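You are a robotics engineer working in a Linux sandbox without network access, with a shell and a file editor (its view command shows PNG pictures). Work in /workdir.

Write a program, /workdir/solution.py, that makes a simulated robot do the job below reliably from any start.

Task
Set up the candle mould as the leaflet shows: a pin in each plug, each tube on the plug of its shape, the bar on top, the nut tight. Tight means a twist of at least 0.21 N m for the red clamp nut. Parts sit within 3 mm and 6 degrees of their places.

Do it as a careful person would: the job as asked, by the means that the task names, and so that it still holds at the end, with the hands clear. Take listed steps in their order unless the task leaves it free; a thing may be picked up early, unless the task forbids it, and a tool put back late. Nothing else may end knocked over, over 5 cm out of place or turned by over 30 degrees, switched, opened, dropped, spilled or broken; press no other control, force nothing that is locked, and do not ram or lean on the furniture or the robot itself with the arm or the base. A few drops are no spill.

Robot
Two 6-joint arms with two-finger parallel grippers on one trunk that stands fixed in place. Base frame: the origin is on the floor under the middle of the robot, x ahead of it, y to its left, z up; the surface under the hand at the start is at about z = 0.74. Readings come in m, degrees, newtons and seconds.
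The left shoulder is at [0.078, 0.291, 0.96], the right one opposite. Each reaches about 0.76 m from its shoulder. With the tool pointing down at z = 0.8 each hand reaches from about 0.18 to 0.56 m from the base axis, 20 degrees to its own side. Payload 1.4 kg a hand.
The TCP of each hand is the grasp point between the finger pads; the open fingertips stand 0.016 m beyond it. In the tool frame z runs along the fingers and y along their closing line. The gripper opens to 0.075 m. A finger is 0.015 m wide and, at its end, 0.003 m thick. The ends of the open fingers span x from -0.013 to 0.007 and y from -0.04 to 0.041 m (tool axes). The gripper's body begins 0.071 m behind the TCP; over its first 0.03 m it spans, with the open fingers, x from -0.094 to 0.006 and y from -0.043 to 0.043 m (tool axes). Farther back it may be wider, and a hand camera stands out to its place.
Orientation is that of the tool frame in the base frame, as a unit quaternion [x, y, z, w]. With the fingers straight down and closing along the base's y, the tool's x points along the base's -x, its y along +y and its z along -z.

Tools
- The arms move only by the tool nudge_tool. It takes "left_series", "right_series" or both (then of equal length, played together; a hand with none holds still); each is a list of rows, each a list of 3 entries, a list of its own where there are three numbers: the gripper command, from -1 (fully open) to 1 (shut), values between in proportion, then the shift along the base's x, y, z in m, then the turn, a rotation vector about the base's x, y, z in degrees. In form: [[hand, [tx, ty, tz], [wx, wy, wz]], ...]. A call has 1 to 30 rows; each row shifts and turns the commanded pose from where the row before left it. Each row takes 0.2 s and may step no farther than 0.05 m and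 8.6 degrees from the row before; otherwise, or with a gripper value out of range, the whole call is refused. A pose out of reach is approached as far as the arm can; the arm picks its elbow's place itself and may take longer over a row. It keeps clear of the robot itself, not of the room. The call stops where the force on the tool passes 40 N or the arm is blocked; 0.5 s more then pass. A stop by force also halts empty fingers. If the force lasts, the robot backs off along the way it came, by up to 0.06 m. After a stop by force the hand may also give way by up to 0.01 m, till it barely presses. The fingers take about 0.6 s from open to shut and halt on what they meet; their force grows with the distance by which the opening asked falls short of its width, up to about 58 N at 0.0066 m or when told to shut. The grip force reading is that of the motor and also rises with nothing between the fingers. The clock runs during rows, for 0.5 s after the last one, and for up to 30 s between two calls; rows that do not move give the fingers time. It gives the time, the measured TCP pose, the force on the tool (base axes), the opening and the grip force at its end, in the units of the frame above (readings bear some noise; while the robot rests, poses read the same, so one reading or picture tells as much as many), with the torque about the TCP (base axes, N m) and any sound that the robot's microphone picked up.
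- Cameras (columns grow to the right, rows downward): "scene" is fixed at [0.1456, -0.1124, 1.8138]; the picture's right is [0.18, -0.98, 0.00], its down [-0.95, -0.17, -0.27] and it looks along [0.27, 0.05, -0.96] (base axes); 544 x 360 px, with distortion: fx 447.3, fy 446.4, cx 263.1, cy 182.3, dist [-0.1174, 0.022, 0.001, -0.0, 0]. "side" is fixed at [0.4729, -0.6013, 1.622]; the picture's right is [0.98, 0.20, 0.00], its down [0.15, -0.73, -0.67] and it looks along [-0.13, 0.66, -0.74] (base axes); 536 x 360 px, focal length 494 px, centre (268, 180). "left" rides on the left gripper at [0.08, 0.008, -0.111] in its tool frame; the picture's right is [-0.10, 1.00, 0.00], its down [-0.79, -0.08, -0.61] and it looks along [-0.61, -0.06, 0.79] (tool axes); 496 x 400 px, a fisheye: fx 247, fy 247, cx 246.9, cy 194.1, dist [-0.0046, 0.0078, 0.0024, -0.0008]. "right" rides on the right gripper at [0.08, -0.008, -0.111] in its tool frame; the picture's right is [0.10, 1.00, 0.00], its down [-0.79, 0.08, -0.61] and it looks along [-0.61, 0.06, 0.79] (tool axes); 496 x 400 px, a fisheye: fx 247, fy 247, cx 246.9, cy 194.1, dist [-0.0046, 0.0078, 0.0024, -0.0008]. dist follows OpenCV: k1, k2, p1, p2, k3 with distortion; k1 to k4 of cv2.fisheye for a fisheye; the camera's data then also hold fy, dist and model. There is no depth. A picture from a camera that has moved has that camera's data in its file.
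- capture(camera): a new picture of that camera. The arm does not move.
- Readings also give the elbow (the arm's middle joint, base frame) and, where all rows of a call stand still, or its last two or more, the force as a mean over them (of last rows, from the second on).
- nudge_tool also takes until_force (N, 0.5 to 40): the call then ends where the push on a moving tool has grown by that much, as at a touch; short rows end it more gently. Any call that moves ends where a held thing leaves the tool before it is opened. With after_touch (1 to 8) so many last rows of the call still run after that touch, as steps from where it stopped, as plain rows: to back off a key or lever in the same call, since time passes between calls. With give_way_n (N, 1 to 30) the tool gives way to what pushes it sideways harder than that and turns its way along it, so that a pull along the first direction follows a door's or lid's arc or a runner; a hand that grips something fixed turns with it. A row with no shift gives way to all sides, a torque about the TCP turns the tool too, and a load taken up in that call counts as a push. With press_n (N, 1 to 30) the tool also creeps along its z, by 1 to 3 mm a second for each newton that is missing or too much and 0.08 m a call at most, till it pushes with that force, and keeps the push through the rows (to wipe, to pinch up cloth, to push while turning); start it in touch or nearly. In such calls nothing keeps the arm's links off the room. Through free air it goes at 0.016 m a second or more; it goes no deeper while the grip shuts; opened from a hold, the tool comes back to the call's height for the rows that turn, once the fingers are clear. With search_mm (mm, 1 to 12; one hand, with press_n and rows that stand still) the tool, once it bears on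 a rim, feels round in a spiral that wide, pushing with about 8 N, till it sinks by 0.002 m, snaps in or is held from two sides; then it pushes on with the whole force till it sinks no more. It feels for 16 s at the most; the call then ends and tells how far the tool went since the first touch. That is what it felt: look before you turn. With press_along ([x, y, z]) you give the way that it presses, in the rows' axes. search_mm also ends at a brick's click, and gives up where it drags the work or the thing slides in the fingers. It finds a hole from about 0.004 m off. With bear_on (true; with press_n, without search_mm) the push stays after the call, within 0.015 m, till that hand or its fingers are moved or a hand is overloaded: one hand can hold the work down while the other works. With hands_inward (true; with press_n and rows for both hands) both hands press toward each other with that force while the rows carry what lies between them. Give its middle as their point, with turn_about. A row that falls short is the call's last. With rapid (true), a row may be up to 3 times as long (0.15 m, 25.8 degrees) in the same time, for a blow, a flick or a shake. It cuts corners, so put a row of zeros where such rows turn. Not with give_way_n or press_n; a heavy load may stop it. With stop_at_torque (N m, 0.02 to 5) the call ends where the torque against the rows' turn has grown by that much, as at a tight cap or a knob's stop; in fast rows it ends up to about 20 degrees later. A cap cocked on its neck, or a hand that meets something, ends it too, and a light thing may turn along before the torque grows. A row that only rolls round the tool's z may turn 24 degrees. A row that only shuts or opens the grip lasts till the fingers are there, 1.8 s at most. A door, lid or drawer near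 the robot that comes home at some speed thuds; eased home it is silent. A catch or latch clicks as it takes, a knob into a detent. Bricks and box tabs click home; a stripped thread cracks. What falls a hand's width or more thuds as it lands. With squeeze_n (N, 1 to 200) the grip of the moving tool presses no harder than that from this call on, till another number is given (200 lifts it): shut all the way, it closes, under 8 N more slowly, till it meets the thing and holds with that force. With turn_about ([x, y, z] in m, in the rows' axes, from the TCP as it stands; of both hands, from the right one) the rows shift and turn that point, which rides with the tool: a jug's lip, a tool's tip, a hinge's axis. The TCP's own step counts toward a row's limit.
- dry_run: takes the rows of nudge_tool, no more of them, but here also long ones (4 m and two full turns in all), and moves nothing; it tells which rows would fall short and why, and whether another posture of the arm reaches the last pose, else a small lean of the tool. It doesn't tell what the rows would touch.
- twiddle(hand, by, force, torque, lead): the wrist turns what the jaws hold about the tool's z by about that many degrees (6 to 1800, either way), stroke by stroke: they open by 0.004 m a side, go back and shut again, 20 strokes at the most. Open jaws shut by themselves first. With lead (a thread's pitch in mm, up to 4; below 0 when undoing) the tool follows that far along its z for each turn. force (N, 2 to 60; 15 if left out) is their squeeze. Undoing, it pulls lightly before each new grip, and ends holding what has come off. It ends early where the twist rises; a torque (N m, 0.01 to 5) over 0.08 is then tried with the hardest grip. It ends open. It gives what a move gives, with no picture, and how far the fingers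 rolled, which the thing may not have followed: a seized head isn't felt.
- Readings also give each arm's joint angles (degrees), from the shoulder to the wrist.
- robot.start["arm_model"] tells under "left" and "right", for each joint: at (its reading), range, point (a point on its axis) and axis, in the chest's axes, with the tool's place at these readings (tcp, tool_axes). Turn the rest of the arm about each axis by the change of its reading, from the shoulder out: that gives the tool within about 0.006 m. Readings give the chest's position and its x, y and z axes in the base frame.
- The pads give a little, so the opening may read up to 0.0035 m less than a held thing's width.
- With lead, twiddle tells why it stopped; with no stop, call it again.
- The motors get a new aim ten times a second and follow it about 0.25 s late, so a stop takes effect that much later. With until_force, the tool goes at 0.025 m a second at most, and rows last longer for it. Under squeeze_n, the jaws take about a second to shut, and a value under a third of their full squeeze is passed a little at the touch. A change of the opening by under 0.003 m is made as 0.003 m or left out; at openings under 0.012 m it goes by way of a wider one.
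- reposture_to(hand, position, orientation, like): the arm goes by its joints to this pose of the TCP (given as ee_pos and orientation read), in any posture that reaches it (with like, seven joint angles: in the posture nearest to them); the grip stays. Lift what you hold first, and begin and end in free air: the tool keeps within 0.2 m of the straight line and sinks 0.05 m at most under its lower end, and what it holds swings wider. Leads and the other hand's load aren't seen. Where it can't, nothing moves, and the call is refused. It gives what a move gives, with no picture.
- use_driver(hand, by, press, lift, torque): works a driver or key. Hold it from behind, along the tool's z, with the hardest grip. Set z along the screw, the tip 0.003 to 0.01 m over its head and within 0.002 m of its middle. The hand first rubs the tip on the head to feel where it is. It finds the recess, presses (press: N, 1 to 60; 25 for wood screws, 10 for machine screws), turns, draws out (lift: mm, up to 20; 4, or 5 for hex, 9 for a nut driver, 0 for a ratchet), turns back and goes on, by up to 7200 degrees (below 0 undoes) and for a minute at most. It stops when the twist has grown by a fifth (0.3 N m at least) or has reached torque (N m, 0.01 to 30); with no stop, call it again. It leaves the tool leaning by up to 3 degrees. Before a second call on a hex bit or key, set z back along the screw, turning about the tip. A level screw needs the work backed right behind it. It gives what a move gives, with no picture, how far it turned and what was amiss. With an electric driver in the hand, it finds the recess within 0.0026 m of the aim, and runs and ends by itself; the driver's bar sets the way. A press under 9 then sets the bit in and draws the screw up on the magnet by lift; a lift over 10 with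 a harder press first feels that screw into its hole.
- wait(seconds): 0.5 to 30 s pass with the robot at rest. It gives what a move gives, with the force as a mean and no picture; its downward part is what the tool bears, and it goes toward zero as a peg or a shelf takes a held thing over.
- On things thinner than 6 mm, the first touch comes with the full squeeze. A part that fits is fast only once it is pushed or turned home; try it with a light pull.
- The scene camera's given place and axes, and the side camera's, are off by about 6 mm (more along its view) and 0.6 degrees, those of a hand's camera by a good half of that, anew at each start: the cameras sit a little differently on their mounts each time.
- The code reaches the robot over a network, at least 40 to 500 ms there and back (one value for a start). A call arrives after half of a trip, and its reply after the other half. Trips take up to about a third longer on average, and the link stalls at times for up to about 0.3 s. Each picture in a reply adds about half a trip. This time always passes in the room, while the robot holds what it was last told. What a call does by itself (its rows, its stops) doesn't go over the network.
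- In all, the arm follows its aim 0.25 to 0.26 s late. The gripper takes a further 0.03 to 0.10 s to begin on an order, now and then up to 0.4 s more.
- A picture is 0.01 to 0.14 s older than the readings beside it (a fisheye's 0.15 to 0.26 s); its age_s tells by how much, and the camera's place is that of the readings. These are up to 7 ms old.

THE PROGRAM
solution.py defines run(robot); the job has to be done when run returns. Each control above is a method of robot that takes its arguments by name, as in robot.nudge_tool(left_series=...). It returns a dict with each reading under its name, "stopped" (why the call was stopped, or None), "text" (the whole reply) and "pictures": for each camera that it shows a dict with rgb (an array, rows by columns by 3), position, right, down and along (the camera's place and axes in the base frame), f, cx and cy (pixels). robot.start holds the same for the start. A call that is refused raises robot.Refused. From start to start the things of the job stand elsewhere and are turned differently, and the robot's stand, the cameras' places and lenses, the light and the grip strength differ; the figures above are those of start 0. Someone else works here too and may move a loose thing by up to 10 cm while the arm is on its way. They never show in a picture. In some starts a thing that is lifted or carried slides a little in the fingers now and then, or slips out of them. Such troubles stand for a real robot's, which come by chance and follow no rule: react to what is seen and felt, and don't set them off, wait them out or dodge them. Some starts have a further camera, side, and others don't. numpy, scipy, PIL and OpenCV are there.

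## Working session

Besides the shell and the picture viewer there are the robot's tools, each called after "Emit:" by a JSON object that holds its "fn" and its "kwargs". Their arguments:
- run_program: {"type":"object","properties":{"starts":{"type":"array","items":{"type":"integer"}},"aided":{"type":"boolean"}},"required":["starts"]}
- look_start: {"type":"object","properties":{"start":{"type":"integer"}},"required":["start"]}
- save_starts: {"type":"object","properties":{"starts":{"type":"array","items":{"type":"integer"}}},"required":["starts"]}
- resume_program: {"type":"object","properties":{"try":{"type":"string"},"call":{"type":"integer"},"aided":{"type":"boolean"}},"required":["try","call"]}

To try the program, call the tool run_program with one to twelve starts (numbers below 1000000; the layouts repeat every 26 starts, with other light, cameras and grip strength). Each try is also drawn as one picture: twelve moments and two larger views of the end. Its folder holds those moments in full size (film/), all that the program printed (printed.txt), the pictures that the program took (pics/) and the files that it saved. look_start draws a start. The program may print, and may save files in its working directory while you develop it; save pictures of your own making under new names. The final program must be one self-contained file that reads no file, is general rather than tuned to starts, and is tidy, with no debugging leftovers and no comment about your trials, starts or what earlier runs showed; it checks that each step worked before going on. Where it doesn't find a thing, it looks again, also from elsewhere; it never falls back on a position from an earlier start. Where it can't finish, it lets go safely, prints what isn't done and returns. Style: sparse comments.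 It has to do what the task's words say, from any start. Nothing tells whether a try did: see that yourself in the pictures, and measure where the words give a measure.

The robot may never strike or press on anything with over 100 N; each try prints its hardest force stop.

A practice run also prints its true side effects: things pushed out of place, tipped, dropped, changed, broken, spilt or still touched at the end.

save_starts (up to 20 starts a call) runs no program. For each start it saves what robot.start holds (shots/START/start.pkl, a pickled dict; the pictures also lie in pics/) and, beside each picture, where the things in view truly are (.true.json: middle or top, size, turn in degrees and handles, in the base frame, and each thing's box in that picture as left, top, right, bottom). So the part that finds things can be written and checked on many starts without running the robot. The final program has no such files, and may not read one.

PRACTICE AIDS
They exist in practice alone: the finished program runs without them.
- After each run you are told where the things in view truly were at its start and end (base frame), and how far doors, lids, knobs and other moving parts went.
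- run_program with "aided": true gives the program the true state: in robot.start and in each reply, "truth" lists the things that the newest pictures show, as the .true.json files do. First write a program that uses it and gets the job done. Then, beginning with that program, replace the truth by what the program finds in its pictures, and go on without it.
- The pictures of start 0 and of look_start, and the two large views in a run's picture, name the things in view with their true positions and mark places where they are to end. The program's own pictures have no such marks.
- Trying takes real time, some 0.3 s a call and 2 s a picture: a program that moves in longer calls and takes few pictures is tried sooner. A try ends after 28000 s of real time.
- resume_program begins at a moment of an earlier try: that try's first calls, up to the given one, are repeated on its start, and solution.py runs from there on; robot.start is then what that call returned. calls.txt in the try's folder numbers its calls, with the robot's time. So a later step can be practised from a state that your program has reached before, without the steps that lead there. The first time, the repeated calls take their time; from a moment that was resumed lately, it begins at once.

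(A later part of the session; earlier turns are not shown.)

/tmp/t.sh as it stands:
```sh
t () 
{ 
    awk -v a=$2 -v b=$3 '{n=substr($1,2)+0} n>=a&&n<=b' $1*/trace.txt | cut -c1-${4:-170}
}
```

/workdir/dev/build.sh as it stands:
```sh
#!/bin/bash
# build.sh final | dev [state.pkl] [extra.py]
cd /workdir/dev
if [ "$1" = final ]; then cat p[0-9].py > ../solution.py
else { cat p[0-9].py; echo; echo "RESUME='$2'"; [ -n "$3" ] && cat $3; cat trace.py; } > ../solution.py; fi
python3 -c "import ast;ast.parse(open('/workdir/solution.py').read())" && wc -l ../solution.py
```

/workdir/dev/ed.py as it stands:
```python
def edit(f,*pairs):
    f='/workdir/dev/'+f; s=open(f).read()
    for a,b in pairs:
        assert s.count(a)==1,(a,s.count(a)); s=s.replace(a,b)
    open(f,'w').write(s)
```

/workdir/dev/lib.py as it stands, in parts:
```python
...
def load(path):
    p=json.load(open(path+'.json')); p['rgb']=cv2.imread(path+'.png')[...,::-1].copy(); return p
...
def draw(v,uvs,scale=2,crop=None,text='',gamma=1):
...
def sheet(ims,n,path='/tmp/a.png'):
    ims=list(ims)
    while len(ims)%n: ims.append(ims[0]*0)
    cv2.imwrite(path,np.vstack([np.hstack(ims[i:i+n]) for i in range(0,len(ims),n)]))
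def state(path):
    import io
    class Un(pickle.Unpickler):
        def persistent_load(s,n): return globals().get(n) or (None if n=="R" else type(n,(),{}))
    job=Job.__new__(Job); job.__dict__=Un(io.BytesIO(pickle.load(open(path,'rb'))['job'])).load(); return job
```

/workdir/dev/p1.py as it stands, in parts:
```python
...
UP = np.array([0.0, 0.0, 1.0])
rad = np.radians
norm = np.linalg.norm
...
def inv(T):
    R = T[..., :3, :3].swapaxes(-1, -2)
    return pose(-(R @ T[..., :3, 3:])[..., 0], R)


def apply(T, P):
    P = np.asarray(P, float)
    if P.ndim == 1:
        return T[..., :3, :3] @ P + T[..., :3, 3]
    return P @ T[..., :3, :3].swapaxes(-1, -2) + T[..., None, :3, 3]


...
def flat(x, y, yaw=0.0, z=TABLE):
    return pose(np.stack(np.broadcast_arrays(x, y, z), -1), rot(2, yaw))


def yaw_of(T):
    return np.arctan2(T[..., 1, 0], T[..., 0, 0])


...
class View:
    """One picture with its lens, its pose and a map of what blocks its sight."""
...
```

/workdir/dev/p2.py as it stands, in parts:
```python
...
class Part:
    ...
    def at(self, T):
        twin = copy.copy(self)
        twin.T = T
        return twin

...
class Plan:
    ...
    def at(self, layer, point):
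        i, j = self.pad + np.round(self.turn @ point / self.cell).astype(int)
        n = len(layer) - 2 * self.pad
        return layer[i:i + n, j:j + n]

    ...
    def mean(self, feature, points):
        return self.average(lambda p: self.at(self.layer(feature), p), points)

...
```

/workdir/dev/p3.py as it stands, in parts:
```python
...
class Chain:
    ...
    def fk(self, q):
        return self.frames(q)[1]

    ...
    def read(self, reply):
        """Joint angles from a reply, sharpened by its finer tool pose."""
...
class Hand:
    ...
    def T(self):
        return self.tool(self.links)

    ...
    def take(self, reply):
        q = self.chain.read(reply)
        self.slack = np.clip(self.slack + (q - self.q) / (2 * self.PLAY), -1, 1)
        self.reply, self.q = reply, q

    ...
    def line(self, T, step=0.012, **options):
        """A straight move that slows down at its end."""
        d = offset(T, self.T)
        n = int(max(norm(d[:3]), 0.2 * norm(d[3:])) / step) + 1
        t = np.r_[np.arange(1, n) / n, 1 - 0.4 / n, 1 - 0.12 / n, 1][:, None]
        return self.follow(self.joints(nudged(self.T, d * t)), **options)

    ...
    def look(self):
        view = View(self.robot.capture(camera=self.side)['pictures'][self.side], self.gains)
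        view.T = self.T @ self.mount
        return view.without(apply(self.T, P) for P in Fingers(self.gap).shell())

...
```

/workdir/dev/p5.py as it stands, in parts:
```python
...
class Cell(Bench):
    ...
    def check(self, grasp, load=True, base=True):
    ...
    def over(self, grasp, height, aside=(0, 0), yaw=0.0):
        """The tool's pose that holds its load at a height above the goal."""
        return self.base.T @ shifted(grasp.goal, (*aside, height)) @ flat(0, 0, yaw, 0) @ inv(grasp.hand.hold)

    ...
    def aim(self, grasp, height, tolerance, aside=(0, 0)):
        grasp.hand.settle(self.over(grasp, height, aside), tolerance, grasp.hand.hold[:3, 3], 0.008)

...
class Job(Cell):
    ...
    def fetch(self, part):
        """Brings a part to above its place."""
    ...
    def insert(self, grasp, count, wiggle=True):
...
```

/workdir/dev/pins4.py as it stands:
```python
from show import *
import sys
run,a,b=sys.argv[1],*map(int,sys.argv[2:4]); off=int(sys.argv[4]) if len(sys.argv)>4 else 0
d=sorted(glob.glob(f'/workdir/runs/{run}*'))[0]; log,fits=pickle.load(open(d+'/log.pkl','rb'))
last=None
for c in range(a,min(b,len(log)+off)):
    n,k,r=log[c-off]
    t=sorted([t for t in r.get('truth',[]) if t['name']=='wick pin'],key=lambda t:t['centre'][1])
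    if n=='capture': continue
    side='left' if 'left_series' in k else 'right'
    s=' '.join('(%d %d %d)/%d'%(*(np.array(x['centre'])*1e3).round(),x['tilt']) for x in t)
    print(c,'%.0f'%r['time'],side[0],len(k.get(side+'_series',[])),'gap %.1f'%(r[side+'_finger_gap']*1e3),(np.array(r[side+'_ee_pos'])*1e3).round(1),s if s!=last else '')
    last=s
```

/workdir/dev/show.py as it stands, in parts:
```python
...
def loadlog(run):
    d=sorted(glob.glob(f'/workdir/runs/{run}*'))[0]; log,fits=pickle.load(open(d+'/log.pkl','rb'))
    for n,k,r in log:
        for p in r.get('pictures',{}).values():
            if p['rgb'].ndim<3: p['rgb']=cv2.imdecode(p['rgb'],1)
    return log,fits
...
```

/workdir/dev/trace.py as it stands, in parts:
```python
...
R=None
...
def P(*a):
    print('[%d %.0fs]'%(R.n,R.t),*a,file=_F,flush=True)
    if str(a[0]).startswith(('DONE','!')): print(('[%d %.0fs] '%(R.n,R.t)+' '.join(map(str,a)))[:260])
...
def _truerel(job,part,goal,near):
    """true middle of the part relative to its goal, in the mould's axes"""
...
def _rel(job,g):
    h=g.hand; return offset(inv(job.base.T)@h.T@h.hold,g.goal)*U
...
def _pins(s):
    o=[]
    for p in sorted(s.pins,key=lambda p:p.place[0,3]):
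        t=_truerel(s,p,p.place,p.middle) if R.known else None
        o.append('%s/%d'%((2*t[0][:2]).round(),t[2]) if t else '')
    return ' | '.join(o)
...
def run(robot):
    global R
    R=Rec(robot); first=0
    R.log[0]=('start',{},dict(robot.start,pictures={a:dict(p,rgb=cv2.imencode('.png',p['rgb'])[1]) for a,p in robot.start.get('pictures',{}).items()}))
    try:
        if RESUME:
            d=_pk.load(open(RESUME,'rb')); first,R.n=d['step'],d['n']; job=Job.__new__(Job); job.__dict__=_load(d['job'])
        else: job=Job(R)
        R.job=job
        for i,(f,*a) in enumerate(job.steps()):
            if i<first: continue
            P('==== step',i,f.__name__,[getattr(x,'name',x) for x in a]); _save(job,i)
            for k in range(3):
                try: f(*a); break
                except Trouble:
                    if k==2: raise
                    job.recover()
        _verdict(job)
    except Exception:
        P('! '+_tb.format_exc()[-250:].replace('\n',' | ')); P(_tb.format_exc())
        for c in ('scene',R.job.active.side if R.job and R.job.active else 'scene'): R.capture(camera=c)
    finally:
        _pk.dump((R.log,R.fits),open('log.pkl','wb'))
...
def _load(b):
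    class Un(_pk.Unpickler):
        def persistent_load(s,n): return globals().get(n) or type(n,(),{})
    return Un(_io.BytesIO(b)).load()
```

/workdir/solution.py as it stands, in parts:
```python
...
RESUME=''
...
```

```bash
cd /workdir/dev; python3 pins4.py 022_start7 330 412 | awk 'NF>8' | cut -c1-150
```

```text
330 798 l 6 gap 34.5 [376.  -14.  762.1] (480 -56 805)/1 (479 1 805)/2 (479 89 805)/2 (481 144 805)/2
331 801 l 6 gap 34.5 [378.7 -15.7 763.8] 
333 803 l 2 gap 17.3 [379.9 -17.1 765.2] 
334 806 l 11 gap 17.3 [379.8 -16.1 793.7] 
335 809 l 7 gap 17.3 [379.3 -15.3 812.1] 
337 813 l 13 gap 17.3 [456.2  39.  898. ] 
339 817 l 9 gap 17.3 [481.4  38.3 889.8] 
340 820 l 8 gap 17.3 [458.   36.6 888.8] 
342 823 l 8 gap 17.3 [481.5  37.8 884. ] 
343 825 l 6 gap 17.3 [482.2  39.6 881.6] 
344 828 l 6 gap 17.3 [482.3  38.9 884.3] 
345 830 l 6 gap 17.3 [480.4  39.6 880.8] 
346 832 l 9 gap 17.3 [479.9  38.5 876.7] 
347 837 l 18 gap 17.3 [479.6  38.1 875.5] 
348 839 l 7 gap 17.3 [481.6  40.1 885.1] 
349 842 l 8 gap 17.3 [457.4  36.2 888.1] 
351 846 l 8 gap 17.3 [482.   37.5 883.7] 
352 848 l 6 gap 17.3 [478.6  40.7 877.7] 
353 850 l 6 gap 17.3 [479.8  37.7 884.4] 
354 852 l 6 gap 17.3 [481.8  38.9 883.7] 
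355 855 l 10 gap 17.3 [481.6  36.  875.9] 
356 860 l 18 gap 17.3 [480.4  36.5 875.4] 
357 862 l 7 gap 17.3 [480.6  39.2 886.6] 
358 865 l 8 gap 17.3 [457.2  36.7 887.5] 
360 868 l 8 gap 17.3 [481.3  37.4 882.3] 
361 870 l 6 gap 17.3 [482.3  38.2 881.7] 
362 873 l 6 gap 17.3 [482.6  38.2 879.5] 
363 875 l 6 gap 17.3 [483.5  38.  885.1] 
364 878 l 10 gap 17.3 [482.9  38.6 877. ] 
365 882 l 18 gap 17.3 [481.   37.2 875.7] 
366 885 l 7 gap 17.3 [481.6  39.  886.7] 
367 888 l 8 gap 17.3 [456.9  36.9 887.1] 
369 891 l 8 gap 17.3 [481.3  38.8 881.9] 
370 893 l 6 gap 17.3 [479.6  40.8 881.8] 
371 896 l 6 gap 17.3 [479.6  38.3 882.4] 
372 898 l 10 gap 17.3 [482.   38.2 877. ] 
373 903 l 18 gap 17.3 [480.5  37.2 875.7] 
374 906 l 7 gap 17.3 [479.8  39.8 881.9] 
375 908 l 6 gap 17.3 [480.1  37.5 888.8] 
376 910 l 8 gap 17.3 [457.9  37.1 888.1] 
378 914 l 8 gap 17.3 [481.5  35.2 883.6] 
379 916 l 6 gap 17.3 [481.7  36.5 883.2] 
380 918 l 6 gap 17.3 [480.8  37.9 883.1] 
381 921 l 10 gap 17.3 [481.1  37.4 873.8] 
382 926 l 18 gap 17.3 [479.6  36.6 874.5] (479 -55 805)/1 (478 1 805)/3 (479 90 805)/2 (480 144 805)/2
383 928 l 7 gap 17.3 [481.8  38.2 888.3] 
384 931 l 8 gap 17.3 [457.1  36.4 887.9] 
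386 935 l 8 gap 17.3 [481.8  38.7 881.8] 
387 938 l 10 gap 17.3 [483.3  38.9 875.8] 
388 942 l 18 gap 17.3 [479.9  36.8 876.6] 
389 944 l 7 gap 17.3 [482.   38.5 887.3] 
390 947 l 8 gap 17.3 [457.3  36.4 886.8] 
392 951 l 8 gap 17.3 [481.4  38.4 882.9] 
393 953 l 6 gap 17.3 [480.3  36.2 883.1] 
394 955 l 6 gap 17.3 [478.6  39.3 879.5] 
395 957 l 6 gap 17.3 [481.8  37.6 886.6] 
396 961 l 11 gap 17.3 [480.6  35.8 875.9] 
397 965 l 18 gap 17.3 [479.7  36.6 876.4] 
398 968 l 7 gap 17.3 [480.5  38.6 887.3] 
399 970 l 8 gap 17.3 [457.3  36.5 888.2] 
401 974 l 8 gap 17.3 [483.4  38.6 883.1] 
402 976 l 6 gap 17.3 [482.5  36.7 882.7] 
403 978 l 6 gap 17.3 [482.8  38.2 882. ] 
404 981 l 10 gap 17.3 [483.3  38.2 877.1] (479 -55 805)/1 (478 1 805)/3 (479 90 805)/2 (481 144 805)/2
405 986 l 18 gap 17.3 [480.   37.8 876.9] (479 -55 805)/1 (478 1 805)/3 (479 90 805)/2 (481 144 805)/3
406 988 l 9 gap 17.3 [481.6  38.9 902.6] 
407 992 l 15 gap 17.3 [377.3 -18.3 812.2] 
409 996 l 9 gap 17.3 [381.3 -15.5 788.4] 
410 1000 l 15 gap 17.3 [382.1 -15.  763.8] 
411 1002 l 4 gap 17.3 [382.1 -14.8 763.9] 
```

```bash
cd /workdir/runs; . /tmp/t.sh; t 022_start7 336 359 150 | grep "fit \|check"; cd ../dev; python3 show.py 022_start7 338 341 -z 1.9 -n 2
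```

```text
[336 809s]     fit bar q 0.71 sup 51 [-0.3  0.9 -1.5 -0.  -0.1  0.1]
[336 809s]  check [-50.9  95.6 -43.7  -0.5   0.2   7.8] gap 17.3 hold [ 1.1 -0.2  1.2 -0.1 -0.1 -0.1] err [-3.9 -0.4 -0.9] (8.0, 0)
[338 813s]     fit bar q 0.74 sup 53 [-0.2  0.9 -1.5 -0.1 -0.   0.1]
[338 813s]     fit base q 0.41 sup 5 [ 0.5  0.2 -0.  -0.   0.   0.3]
[338 813s]     fit crown q 0.70 sup 36 [ 0.4 -1.1  0.3 -0.1  0.3  0. ]
[338 813s]  check [ 0.8 24.2 41.9 -0.2  0.1 -0.4] gap 17.3 hold [ 1.1 -0.2  1.2 -0.  -0.1 -0.1] err [-1.2  1.2 -2.3] (0.0, 1)
[341 820s]     fit bar q 0.74 sup 53 [-0.2  0.9 -1.5 -0.1 -0.   0.1]
[341 820s]     fit base q 0.48 sup 5 [ 0.3  0.5 -0.1 -0.   0.   0. ]
[341 820s]     fit crown q 0.71 sup 33 [ 0.2 -0.   0.6 -0.1  0.2  0. ]
[341 820s]  check [ 0.2 21.3 31.9 -0.2  0.1 -0.2] gap 17.3 hold [ 1.1 -0.2  1.2 -0.  -0.1 -0.1] err [-1.8  1.3 -2.3] (0.0, 1)
[350 842s]     fit bar q 0.74 sup 53 [-0.2  0.9 -1.5 -0.1 -0.   0.1]
[350 842s]     fit base q 0.59 sup 4 [-0.5  0.3 -0.  -0.   0.  -0.1]
[350 842s]     fit crown q 0.71 sup 33 [ 0.3 -0.5  0.5 -0.1  0.3  0. ]
[350 842s]  check [ 0.  21.8 31.3 -0.1 -0.1 -0. ] gap 17.3 hold [ 1.1 -0.2  1.2 -0.  -0.1 -0.1] err [-2.   0.8 -1.9] (0.0, 1)
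[359 865s]     fit bar q 0.73 sup 52 [-0.2  0.9 -1.5 -0.1 -0.   0.1]
[359 865s]     fit base q 0.57 sup 4 [-0.3  0.3 -0.  -0.   0.   0. ]
[359 865s]     fit crown q 0.68 sup 32 [ 0.4 -0.4  0.6 -0.1  0.2  0. ]
[359 865s]  check [ 0.5 22.1 30.6  0.  -0.1  0.1] gap 17.3 hold [ 1.1 -0.2  1.2 -0.  -0.1 -0.1] err [-1.5  1.1 -1.6] (0.0, 1)
```

View /tmp/a.png

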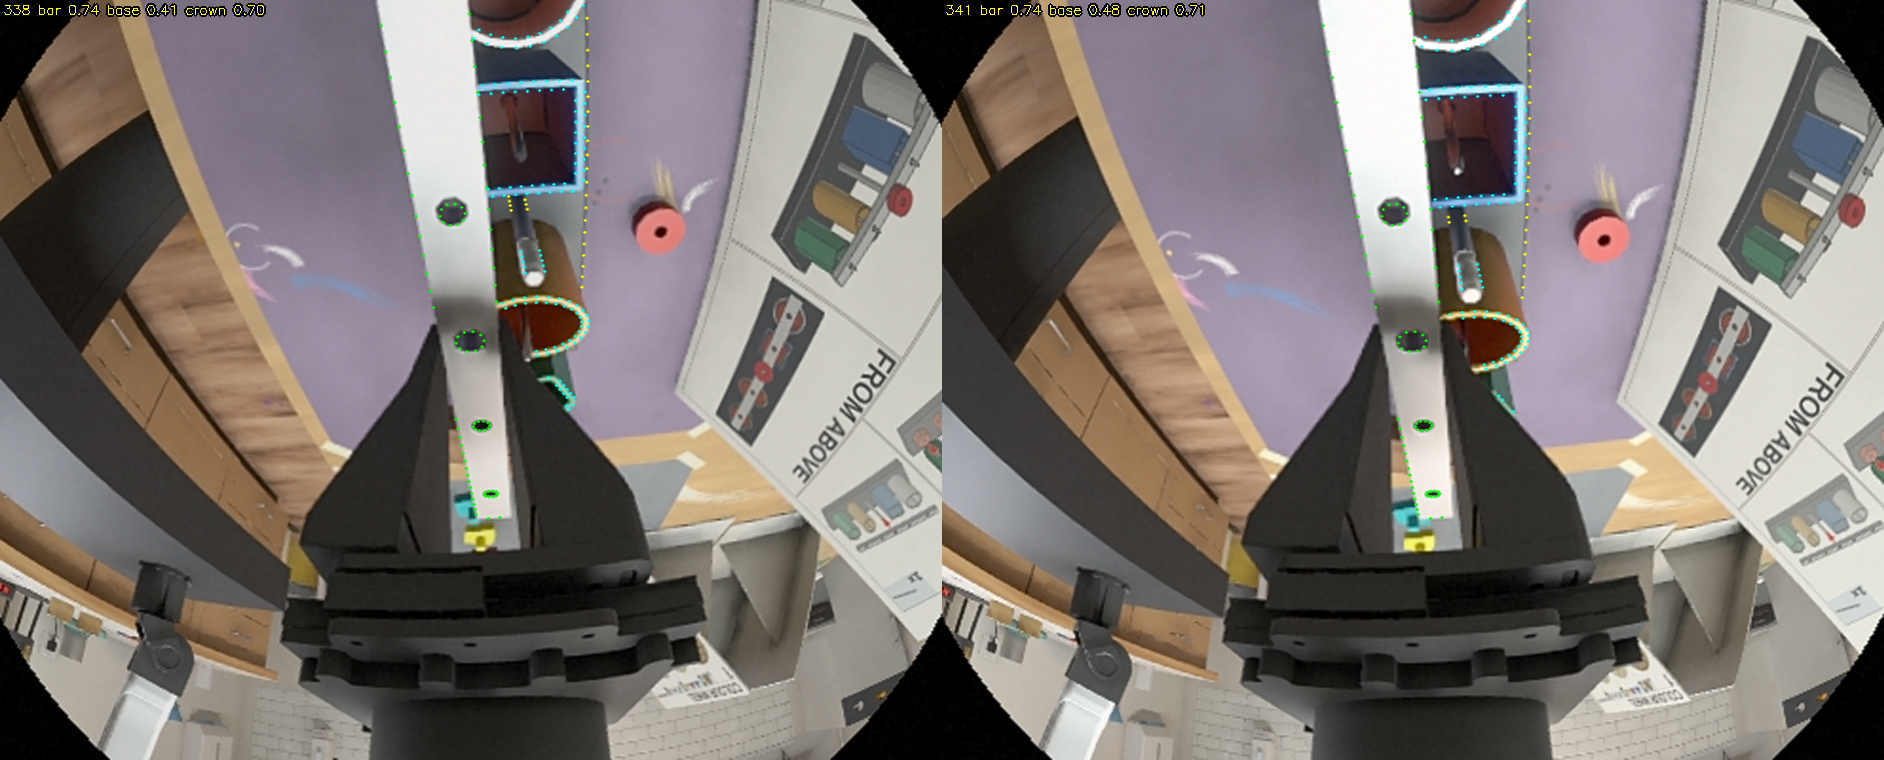

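```bash
cd /workdir/dev; cat > pecks.py <<'E'
import sys,re,glob,numpy as np
def nums(s): return list(map(float,re.findall(r'-?\d+\.?\d*',s)))
for d in sorted(glob.glob(f'/workdir/runs/{sys.argv[1]}*')):
    step=None; out={}
    for l in open(d+'/trace.txt'):
        if '==== step' in l: step=l.split()[5]; continue
        if step not in sys.argv[2:]: continue
        o=out.setdefault(step,[[],[]])
        if ' check' in l and 'err' in l and nums(l.split('check')[1])[2]<40 and abs(nums(l.split('check')[1])[0])<10 and abs(nums(l.split('check')[1])[1])<30: o[1].append(nums(l.split('err')[1])[:3])
        if 'push to' in l: v=nums(l.split('push to')[1]); o[0].append('%.1f'%v[3]+('(%.1f,%.1f)'%(v[1],v[2]) if v[0]>0 and '-v' in sys.argv else ''))
        if 'turn at' in l: o[0].append('w%.1f'%nums(l.split('turn at')[1])[3])
        if 'trouble' in l: o[0].append('|')
    for k,(a,e) in out.items(): print(d.split('_')[-1],k,'err',np.round(np.median(e,0),1) if e else '',' '.join(a)[:420])
E
python3 pecks.py 022 set_bar start_nut
```

```text
start13 set_bar err [-0.2  0.8 -0.8] w-2.2 w-0.8 w-1.5 w-1.1 10.1 9.4 8.8 8.8 -0.6 | w-1.3 w-0.4 w-1.5 w-1.4 7.9 -0.4
start13 start_nut err [-0.1 -0.1 -0.6] 10.7 6.2 w5.5 w7.7 w7.3
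start18 set_bar err [ 0.4  0.6 -1.1] w-0.3 w0.2 w0.4 w-1.4 20.8 w21.4 21.1 w19.0 19.5 w18.8 18.9 w12.9 1.2
start18 start_nut err [-0.3 -1.6 -0.6] 11.1 6.7 w6.0 w6.5 w6.2
start19 set_bar err [ 0.1 -1.2 -0.5] w-1.2 w-1.6 w-2.2 w-1.3 18.6 w17.3 18.7 w17.7 18.5 w17.4 18.9 w12.6 -0.7
start19 start_nut err [-0.1 -0.1 -0.5] 11.5 10.4 w6.2 w18.9 6.2 w4.9 w8.4 w7.3
start2 set_bar err [ 1.2  0.8 -1. ] w-0.6 w-0.6 w-0.5 w-0.3 16.9 w10.2 -0.6
start2 start_nut err [-1.9  0.   0.8] 11.6 11.4 8.0 w5.9 w9.0 w8.1
start4 set_bar err  w-1.0 w-0.7 w-0.9 | w0.1 w-0.9 w-0.4 | w-0.4 w-0.7 w-1.9 |
start5 set_bar err [-0.7  0.8 -0.8] w-0.6 w-0.4 w-0.5 w-2.3 20.9 w18.3 18.7 w18.3 19.9 w23.2 18.6 w22.9 19.8 w20.4 20.3 w20.1 17.8 w11.4 1.6 -0.5
start5 start_nut err  | | |
start6 set_bar err [ 0.5  1.2 -0. ] w-0.4 w-0.8 w-2.4 w-1.6 22.2 w19.8 16.7 w16.5 22.2 w22.1 14.9 11.2 10.9 10.8 -0.6 | w0.0 w-1.0 w-2.0 w-0.8 20.7 w18.4 21.5 w19.8 21.4 w21.5 21.3 w20.1 21.6 w20.2 21.2 w22.1 19.4 w19.5 20.2 w20.8 -1.0 | w-0.5 w-1.7 w-1.8 w-0.8 21.6 w18.9 20.9 w19.2 21.2 w21.5 20.7 w18.8 20.8 w18.4 21.3 w22.1 21.8 w19.0 21.9 w22.3 -0.8 |
start7 set_bar err [-1.4  1.  -1.7] w-1.9 w-1.1 w-1.7 w-2.1 19.9 w19.2 19.1 w18.9 19.8 w19.1 20.0 w19.4 16.7 w17.4 19.0 w19.7 19.2 w20.1 20.0 w20.4 -0.9 | w-0.5 w-0.7 w-1.2 w-1.7 20.4 w20.2 20.1 w20.0 19.7 w19.3 20.0 w20.1 18.1 w17.5 20.1 w20.1 20.7 w18.3 19.2 w20.0 -1.0 | w-1.3 w-0.3 w-1.2 w-1.5 18.5 w18.0 18.9 w19.3 18.6 w19.0 18.6 w18.8 17.1 w16.4 20.4 w20.5 18.0 w18.4 19.9 w20.8 -1.0 |
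start8 set_bar err [-0.8  1.  -1.4] w-0.2 w-0.2 w0.2 w-0.8 20.7 w21.0 18.6 w18.5 20.7 w20.9 20.7 w21.1 20.8 w21.0 20.7 w19.2 18.8 w18.9 20.8 w21.3 -0.1 | w0.8 w-0.4 w-0.1 w-1.2 18.3 w18.8 20.7 w19.4 20.7 w21.1 18.8 w19.1 20.7 w21.1 20.7 w21.2 18.9 w19.0 20.8 w20.7 -0.1 | w-1.5 w-1.2 w-0.8 w-1.0 18.5 w10.9 0.1
start8 start_nut err  | | |
```

```bash
cd /workdir/dev
python3 - <<'E'
import sys; sys.path.insert(0,'/workdir/dev')
from ed import edit
edit('trace.py',("""            d=_pk.load(open(RESUME,'rb')); first,R.n=d['step'],d['n']; job=Job.__new__(Job); job.__dict__=_load(d['job'])
""","""            ds=[_pk.load(open(f,'rb')) for f in RESUME.split(',')]
            d=min(ds,key=lambda d:sum(norm(h.q-h.chain.read(robot.start)) for h in _load(d['job'])['hands']))
            first,R.n=d['step'],d['n']; job=Job.__new__(Job); job.__dict__=_load(d['job'])
"""))
E
cat > x_bar2.py <<'E'
def _bt(s,g):
    t=_truerel(s,s.bar,g.goal,apply(g.hand.T@g.hand.hold,UP*.005))
    return 'est %s true %s pins %s'%(_rel(s,g),t,_pins(s))
def set_bar(self,bar):
    g=self.fetch(bar); h=g.hand; rnd=np.random.default_rng(1)
    for k,(press,mm) in enumerate([(3,4),(5,4),(8,4),(3,3)]):
        self.aim(g,0.033,0.003); self.aim(g,0.031,0.003,(0,bar.peek)); self.check(g)
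        a=rnd.uniform(0,6.3); self.aim(g,0.026,0.001,(0.002*np.cos(a),0.002*np.sin(a)))
        P('! before',_bt(self,g)); t0=R.t
        r=R.nudge_tool(**{h.side+'_series':[[h.grip,[0,0,0],[0,0,0]]]*10},press_n=press,search_mm=mm,press_along=[0,0,-1]); h.take(r)
        P('! text',r['stopped'],'|',[l for l in r['text'].split('\n') if not l.startswith(('left_','right_','chest','time'))])
        P(r['text'])
        P('! after %d %d %.0fs'%(press,mm,R.t-t0),_bt(self,g))
        r=R.nudge_tool(**{h.side+'_series':[[h.grip,[0,0,0.006],[0,0,0]]]*5}); h.take(r); h.aim=h.chain.fk(h.q+h.lead.at(h.q,np.sign(h.slack)))
        P('! lifted',_bt(self,g))
        h.line(self.over(g,0.04),free=False); P('! line',_bt(self,g))
    raise SystemError
Job.set_bar=set_bar
E
grep "step 9" ../runs/022_start{5,6,7,8,13}/trace.txt; ./build.sh dev /workdir/runs/022_start7/state9.pkl,/workdir/runs/022_start8/state9.pkl,/workdir/runs/022_start6/state9.pkl x_bar2.py
```

```text
../runs/022_start5/trace.txt:[286 643s] ==== step 9 set_bar ['bar']
../runs/022_start6/trace.txt:[244 503s] ==== step 9 set_bar ['bar']
../runs/022_start7/trace.txt:[242 595s] ==== step 9 set_bar ['bar']
../runs/022_start8/trace.txt:[240 511s] ==== step 9 set_bar ['bar']
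../runs/022_start13/trace.txt:[260 542s] ==== step 9 set_bar ['bar']
1940 ../solution.py
```

Emit:
{"fn": "resume_program", "kwargs": {"try": "022_start7", "call": 242, "aided": true}}

```text
start 7: the program ran to its end; ended at 771 s after 54 calls; force stops 0; side effects: mould bar is still touched; picture: runs/023_start7/film.png
truly, at the start (base frame, m): wick pin middle [0.403, -0.18, 0.793], turned -110.0 degrees; wick pin middle [0.437, -0.193, 0.793], turned -110.0 degrees; wick pin middle [0.47, -0.205, 0.793], turned -110.0 degrees; wick pin middle [0.504, -0.218, 0.793], turned -110.0 degrees; round mould tube middle [0.564, 0.079, 0.775], turned 177.0 degrees; square mould tube middle [0.385, 0.258, 0.775], turned -17.0 degrees; oval mould tube middle [0.678, 0.303, 0.775], turned -87.0 degrees; hexagonal mould tube middle [0.509, 0.267, 0.775], turned 140.0 degrees; wick bar middle [0.384, -0.004, 0.745], turned -82.0 degrees; red clamp nut middle [0.568, 0.002, 0.747], turned 162.0 degrees; orange ring tile middle [0.349, -0.427, 0.754], turned -82.0 degrees; indigo ring tile middle [0.349, -0.515, 0.754], turned -82.0 degrees; green ring tile middle [0.349, -0.339, 0.754], turned -98.0 degrees; yellow ring tile middle [0.423, -0.427, 0.754], turned -98.0 degrees; magenta ring tile middle [0.423, -0.515, 0.754], turned -98.0 degrees; candle mould base middle [0.48, 0.045, 0.796], turned -90.0 degrees
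truly, at the end (base frame, m): wick pin middle [0.479, 0.144, 0.805], turned -61.0 degrees; wick pin middle [0.479, 0.089, 0.805], turned -91.0 degrees; wick pin middle [0.479, 0.0, 0.805], turned -75.0 degrees; wick pin middle [0.479, -0.057, 0.805], turned -90.0 degrees; round mould tube middle [0.48, 0.145, 0.795], turned 102.0 degrees; square mould tube middle [0.48, 0.089, 0.795], turned -90.0 degrees; oval mould tube middle [0.48, 0.001, 0.795], turned -91.0 degrees; hexagonal mould tube middle [0.48, -0.055, 0.795], turned 90.0 degrees; wick bar middle [0.479, 0.046, 0.863], turned -90.0 degrees; red clamp nut middle [0.568, 0.002, 0.747], turned 162.0 degrees; candle mould base middle [0.48, 0.045, 0.796], turned -90.0 degrees; leaflet middle [0.712, 0.045, 0.873], turned -90.0 degrees; wick pin block middle [0.451, -0.199, 0.753], turned -110.0 degrees; indigo ring tile middle [0.349, -0.515, 0.754], turned -82.0 degrees; orange ring tile middle [0.349, -0.427, 0.754], turned -82.0 degrees; green ring tile middle [0.349, -0.339, 0.754], turned -98.0 degrees
y([ 3. , -2. , 28.2]), 0.0, 0) pins [-4.  2.]/3 | [-2.  4.]/3 | [0. 2.]/2 | [-2.  2.]/3
[271 688s] ! text None | ["left joints allow a turn about the tool's z of: [60.0, -180.0]", 'the left tool went since the first touch: [-0.0002, 0.0002, 0.0003]']
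[271 688s] ! after 5 4 18s est [ 0.5 -2.  19.  -3.5  0.4  0.5] true (array([ 3. , -4. , 22.2]), 1.0, 4) pins [-4.  2.]/3 | [-2.  2.]/3 | [0. 2.]/2 | [-2.  2.]/3
[272 690s] ! lifted est [ 2.3 10.8 28.3 -0.5 -0.8  0.1] true (array([ 3. ,  9. , 30.2]), 0.0, 1) pins [-4.  2.]/3 | [-2.  2.]/3 | [0. 2.]/2 | [-2.  2.]/3
[273 693s] ! line est [-0.8 -0.4 41.8 -0.1  0.3  0.1] true (array([-0. , -2. , 44.2]), 0.0, 0) pins [-4.  2.]/3 | [-2.  2.]/3 | [0. 2.]/2 | [-2.  2.]/3
[280 708s] ! before est [ 0.3  2.  27.   0.1  0.1 -0.1] true (array([ 3. ,  0. , 29.2]), 0.0, 0) pins [-4.  2.]/3 | [-2.  2.]/3 | [0. 2.]/2 | [-2.  2.]/3
[281 726s] ! text None | ["left joints allow a turn about the tool's z of: [60.0, -180.0]", 'the left tool went since the first touch: [0.0, -0.0005, -0.0002]']
[281 726s] ! after 8 4 18s est [ 1.3  0.4 17.5 -2.6  1.4 -0.7] true (array([ 2. ,  0. , 22.2]), -1.0, 3) pins [-4.  2.]/3 | [-2.  2.]/3 | [0. 2.]/2 | [-2.  2.]/3
[282 728s] ! lifted est [ 7.3  9.9 22.1 -0.1 -0.2 -0.7] true (array([ 8. ,  8. , 24.2]), -1.0, 1) pins [-4.  2.]/3 | [-2.  2.]/3 | [0. 2.]/2 | [-2.  2.]/3
[283 730s] ! line est [-0.4  2.6 37.6  0.6  0.4  0.2] true (array([ 1. ,  1. , 39.2]), 0.0, 1) pins [-4.  2.]/3 | [-2.  2.]/3 | [0. 2.]/2 | [-2.  2.]/3
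[291 747s] ! before est [ 2.4  1.7 23.8  0.6  0.1  0.3] true (array([ 4. ,  1. , 25.2]), 1.0, 1) pins [-4.  2.]/3 | [-2.  2.]/3 | [0. 2.]/2 | [-2.  2.]/3
[292 765s] ! text None | ["left joints allow a turn about the tool's z of: [60.0, -180.0]", 'the left tool went since the first touch: [0.0001, 0.0004, 0.0]']
[292 765s] ! after 3 3 18s est [ 0.5 -0.1 19.1 -1.8  1.2  1.3] true (array([ 3. , -1. , 22.2]), 2.0, 2) pins [-4.  2.]/3 | [-2.  2.]/3 | [0. 2.]/2 | [-2.  2.]/3
[293 767s] ! lifted est [ 6.   8.9 34.1  0.2 -0.2  0.8] true (array([ 8. ,  8. , 37.2]), 1.0, 1) pins [-4.  2.]/3 | [-2.  2.]/3 | [0. 2.]/2 | [-2.  2.]/3
[294 770s] ! line est [-0.4  2.2 25.9  1.7 -0.6  0.1] true (array([ 1. ,  1. , 28.2]), 0.0, 2) pins [-4.  2.]/3 | [-2.  2.]/3 | [0. 2.]/2 | [-2.  2.]/3
[294 770s] ! Traceback (most recent call last): |   File "solution.py", line 1921, in run |     try: f(*a); break |          ~^^^^ |   File "solution.py", line 1793, in set_bar |     raise SystemError | SystemError |
```

```bash
cd /workdir/dev; cat > z4.py <<'E'
from show import *
import sys
ims=[]
for run,c in zip(sys.argv[1::2],map(int,sys.argv[2::2])):
    log,fits=loadlog(run); v=View(list(log[c][2]['pictures'].values())[0])
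    F={name:uv for n,name,uv,txt in fits if n==c}
    post=F['crown'][:10].mean(0)
    ims.append(draw(v,[(uv,col) for uv,col in zip(F.values(),[(0,255,0),(0,255,255),(255,255,0)])],7,(post[0]-15,post[1]+5,130,130),f'{run} {c}',1.2))
sheet(ims,2)
E
grep -n "check" ../runs/022_start8/trace.txt | sed -n '/\[3[23][0-9]/p' | cut -c1-150; python3 z4.py 022_start7 341 022_start8 333
```

```text
412:[229 486s]  check [329.2 126.8  35.7   0.1  -0.2   4.5] gap 42.6 hold [-3.1  0.1 -3.2  0.  -0.   0.2] err [0.1 0.7 3.5] (4.0, 0)
550:[329 673s]  check [ 36.8 130.  -43.4   0.1   0.6   6.6] gap 17.1 hold [ 0.6 -0.2  1.3 -0.1 -0.1  0. ] err [-3.2 -0.  -0.6] (6.0, 0)
555:[331 678s]  check [-0.1 25.9 48.6 -0.5  0.1 -0.2] gap 17.1 hold [ 0.6 -0.1  1.1 -0.1 -0.   0. ] err [-1.1  0.9 -1.6] (0.0, 0)
561:[334 683s]  check [ 1.5 22.8 29.9  0.6 -0.2  0.2] gap 17.1 hold [ 0.7 -0.   1.  -0.   0.   0. ] err [-0.5  0.8 -1.3] (0.0, 1)Traceback (most recent call last):
  File "/workdir/dev/z4.py", line 5, in <module>
    log,fits=loadlog(run); v=View(list(log[c][2]['pictures'].values())[0])
                                  ~~~~~~~~~~~~~~~~~~~~~~~~~~~~~~~~~~~~^^^
IndexError: list index out of range
```

View /tmp/a.png

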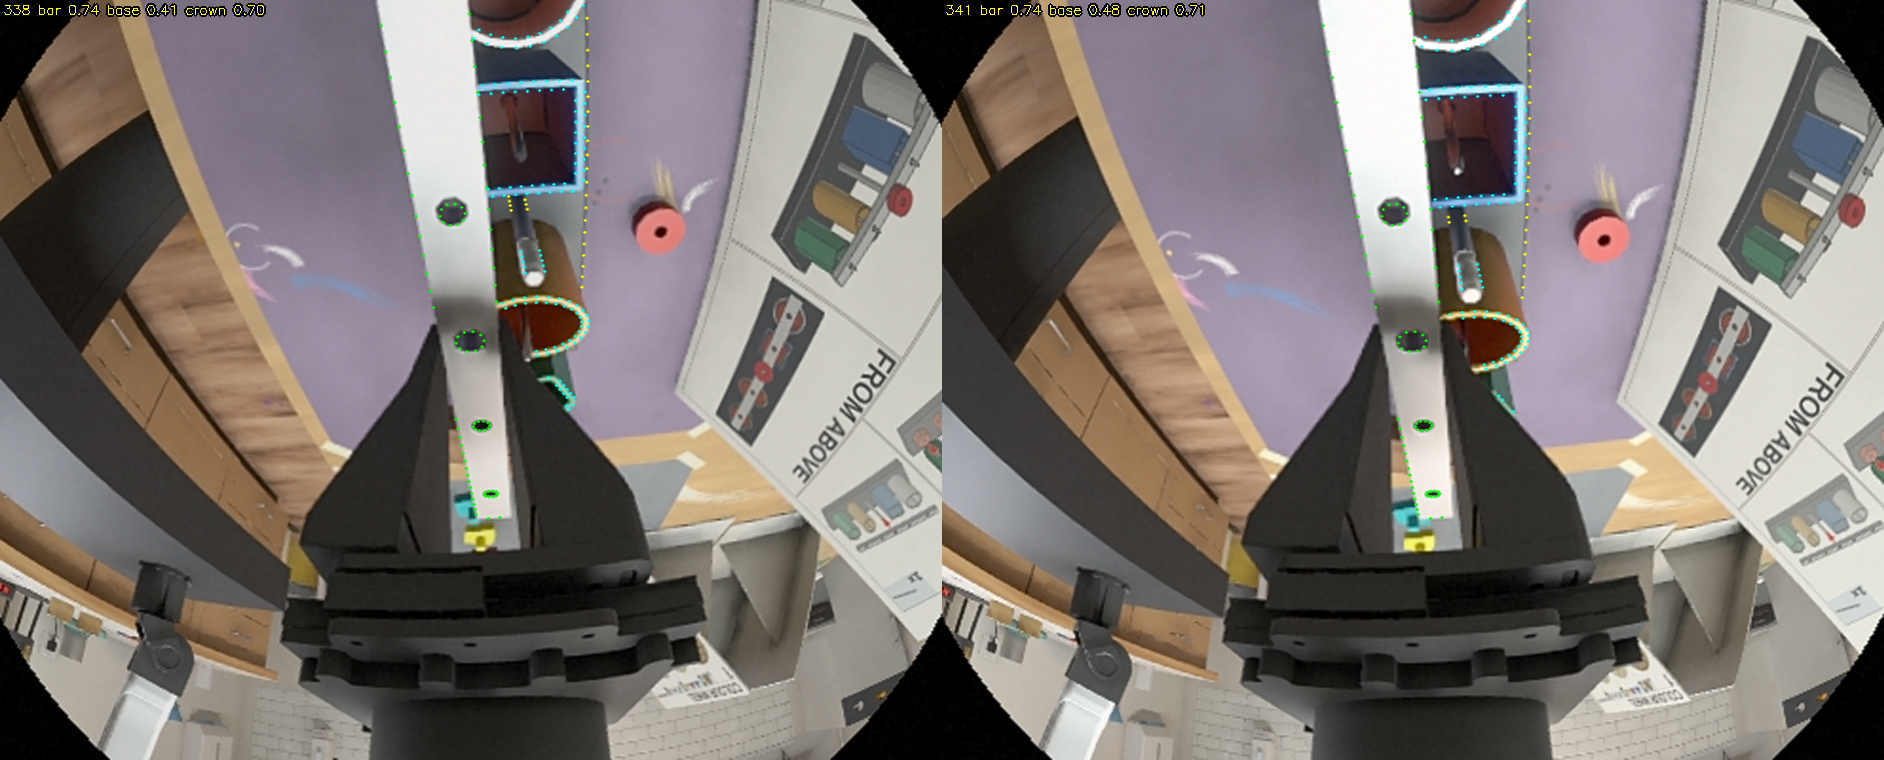

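```bash
cd /workdir/dev; python3 z4.py 022_start7 341 022_start8 334
```

```text
(no output)
```

View /tmp/a.png

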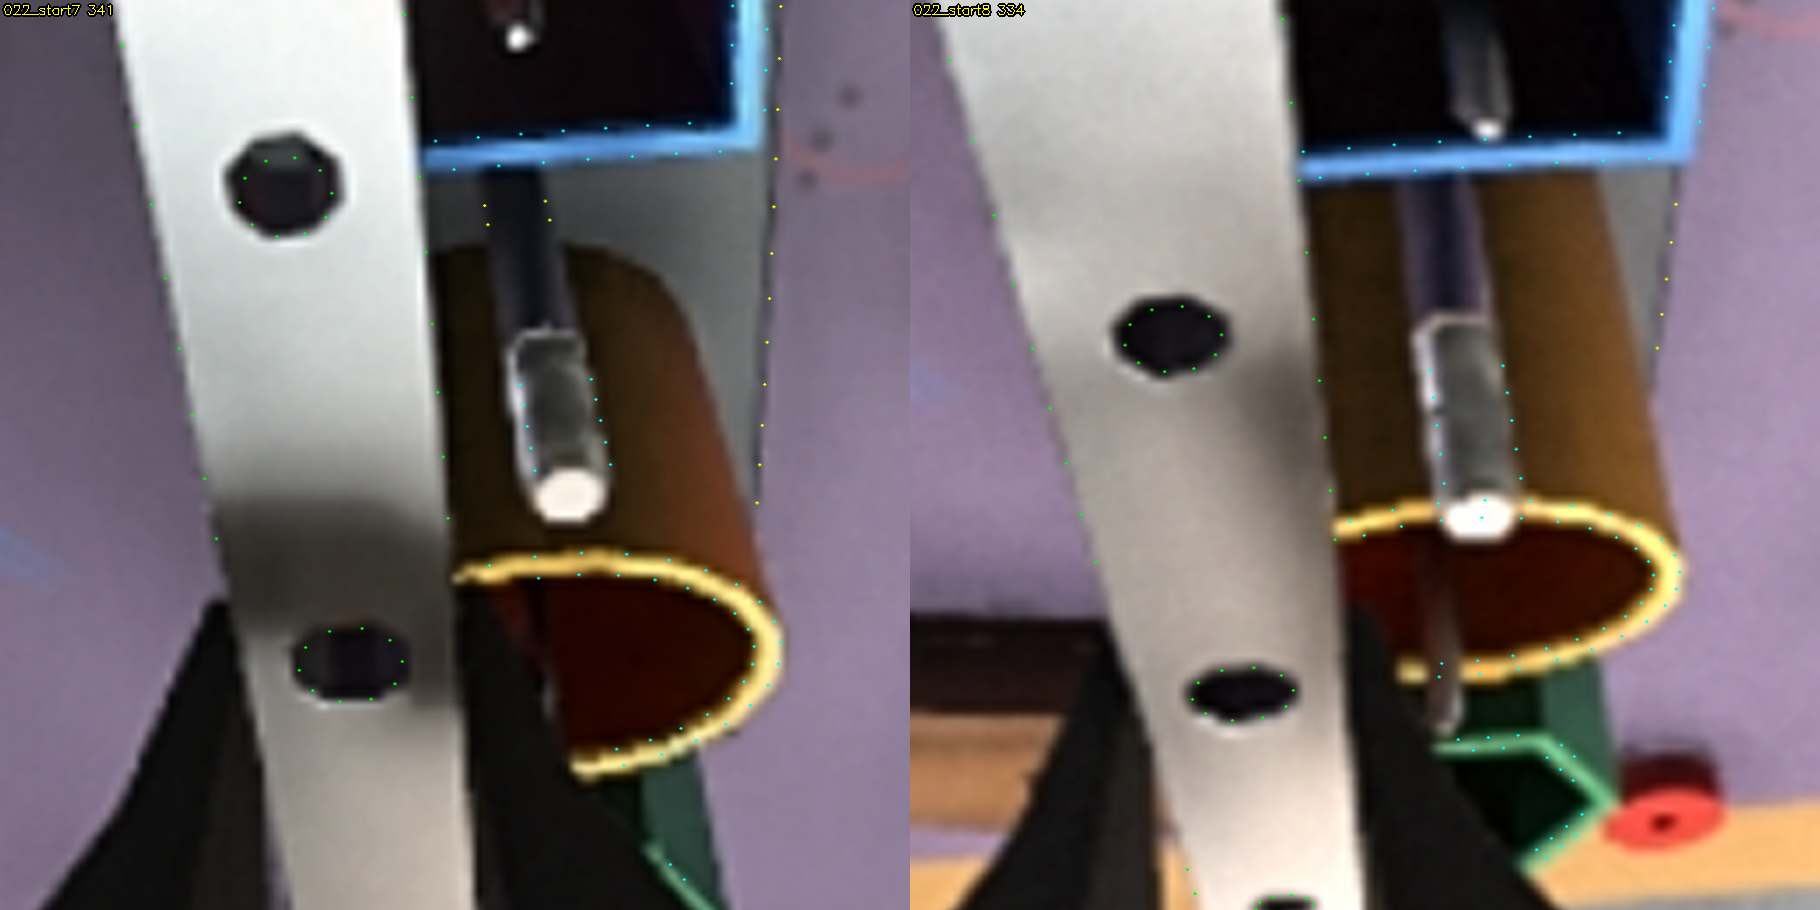

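```bash
cd /workdir/dev; cat > rp.py <<'E'
"""replay: hand views with the hand's estimated pose and the truth"""
from show import *
import re
def replay(run,step,upto=None,off=0):
    d=sorted(glob.glob(f'/workdir/runs/{run}*'))[0]; log,_=pickle.load(open(d+'/log.pkl','rb'))
    job=state(f'{d}/state{step}.pkl'); n0=pickle.load(open(f'{d}/state{step}.pkl','rb'))['n']
    n1=pickle.load(open(f'{d}/state{upto}.pkl','rb'))['n'] if upto and os.path.exists(f'{d}/state{upto}.pkl') else len(log)+off-1
    known={}
    for c in range(n0+1,n1+1):
        n,k,r=log[c-off]
        for t in r.get('truth',[]): known[t['name']]=t
        if n=='nudge_tool':
            for h in job.hands:
                if h.side+'_series' in k: h.take(r)
        if n=='capture' and k['camera']!='scene':
            h=[h for h in job.hands if h.side==k['camera']][0]; p=dict(r['pictures'][h.side]); p['rgb']=cv2.imdecode(p['rgb'],1)
            class Rb:
                def capture(s,camera): return dict(pictures={camera:p})
            h.robot=Rb(); yield c,job,h,h.look(),dict(known,all=r.get('truth',[]))
def truerel(job,known,name):
    """true pose of a thing's middle in the mould's frame"""
    b=known['candle mould base']; y=rad(b['yaw']); y+=np.pi*(np.cos(y-yaw_of(job.base.T))<0)
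    t=[t for k,t in known.items() if name in k][0]
    return inv(flat(*b['centre'][:2],y))@flat(*t['centre'][:2],rad(t['yaw']),t['centre'][2]),t['tilt']
E
cat > mk1.py <<'E'
from rp import *
D=[]
for s in (2,5,6,7,8,13,18,19):
    k=0
    for c,job,h,v,known in replay(f'022_start{s}',9,10):
        T,tilt=truerel(job,known,'wick bar')
        if 0.016<h.gap<0.019 and h.grip is not None and abs(T[0,3])<.01 and .012<T[1,3]<.035 and T[2,3]>.11:
            k+=1
            if k<=5:
                v.image=v.image.astype(np.float16); v.blocked=v.blocked.astype(np.uint8)
                D.append(dict(s=s,c=c,v=v,T=h.T,base=job.base.T,rel=T,side=h.side))
    print(s,k)
pickle.dump([dict(d,v=d['v'].__dict__) for d in D],open('/tmp/bars.pkl','wb'))
E
python3 mk1.py
```

```text
2 2
5 8
6 23
7 27
8 20
13 4
18 5
19 5
```

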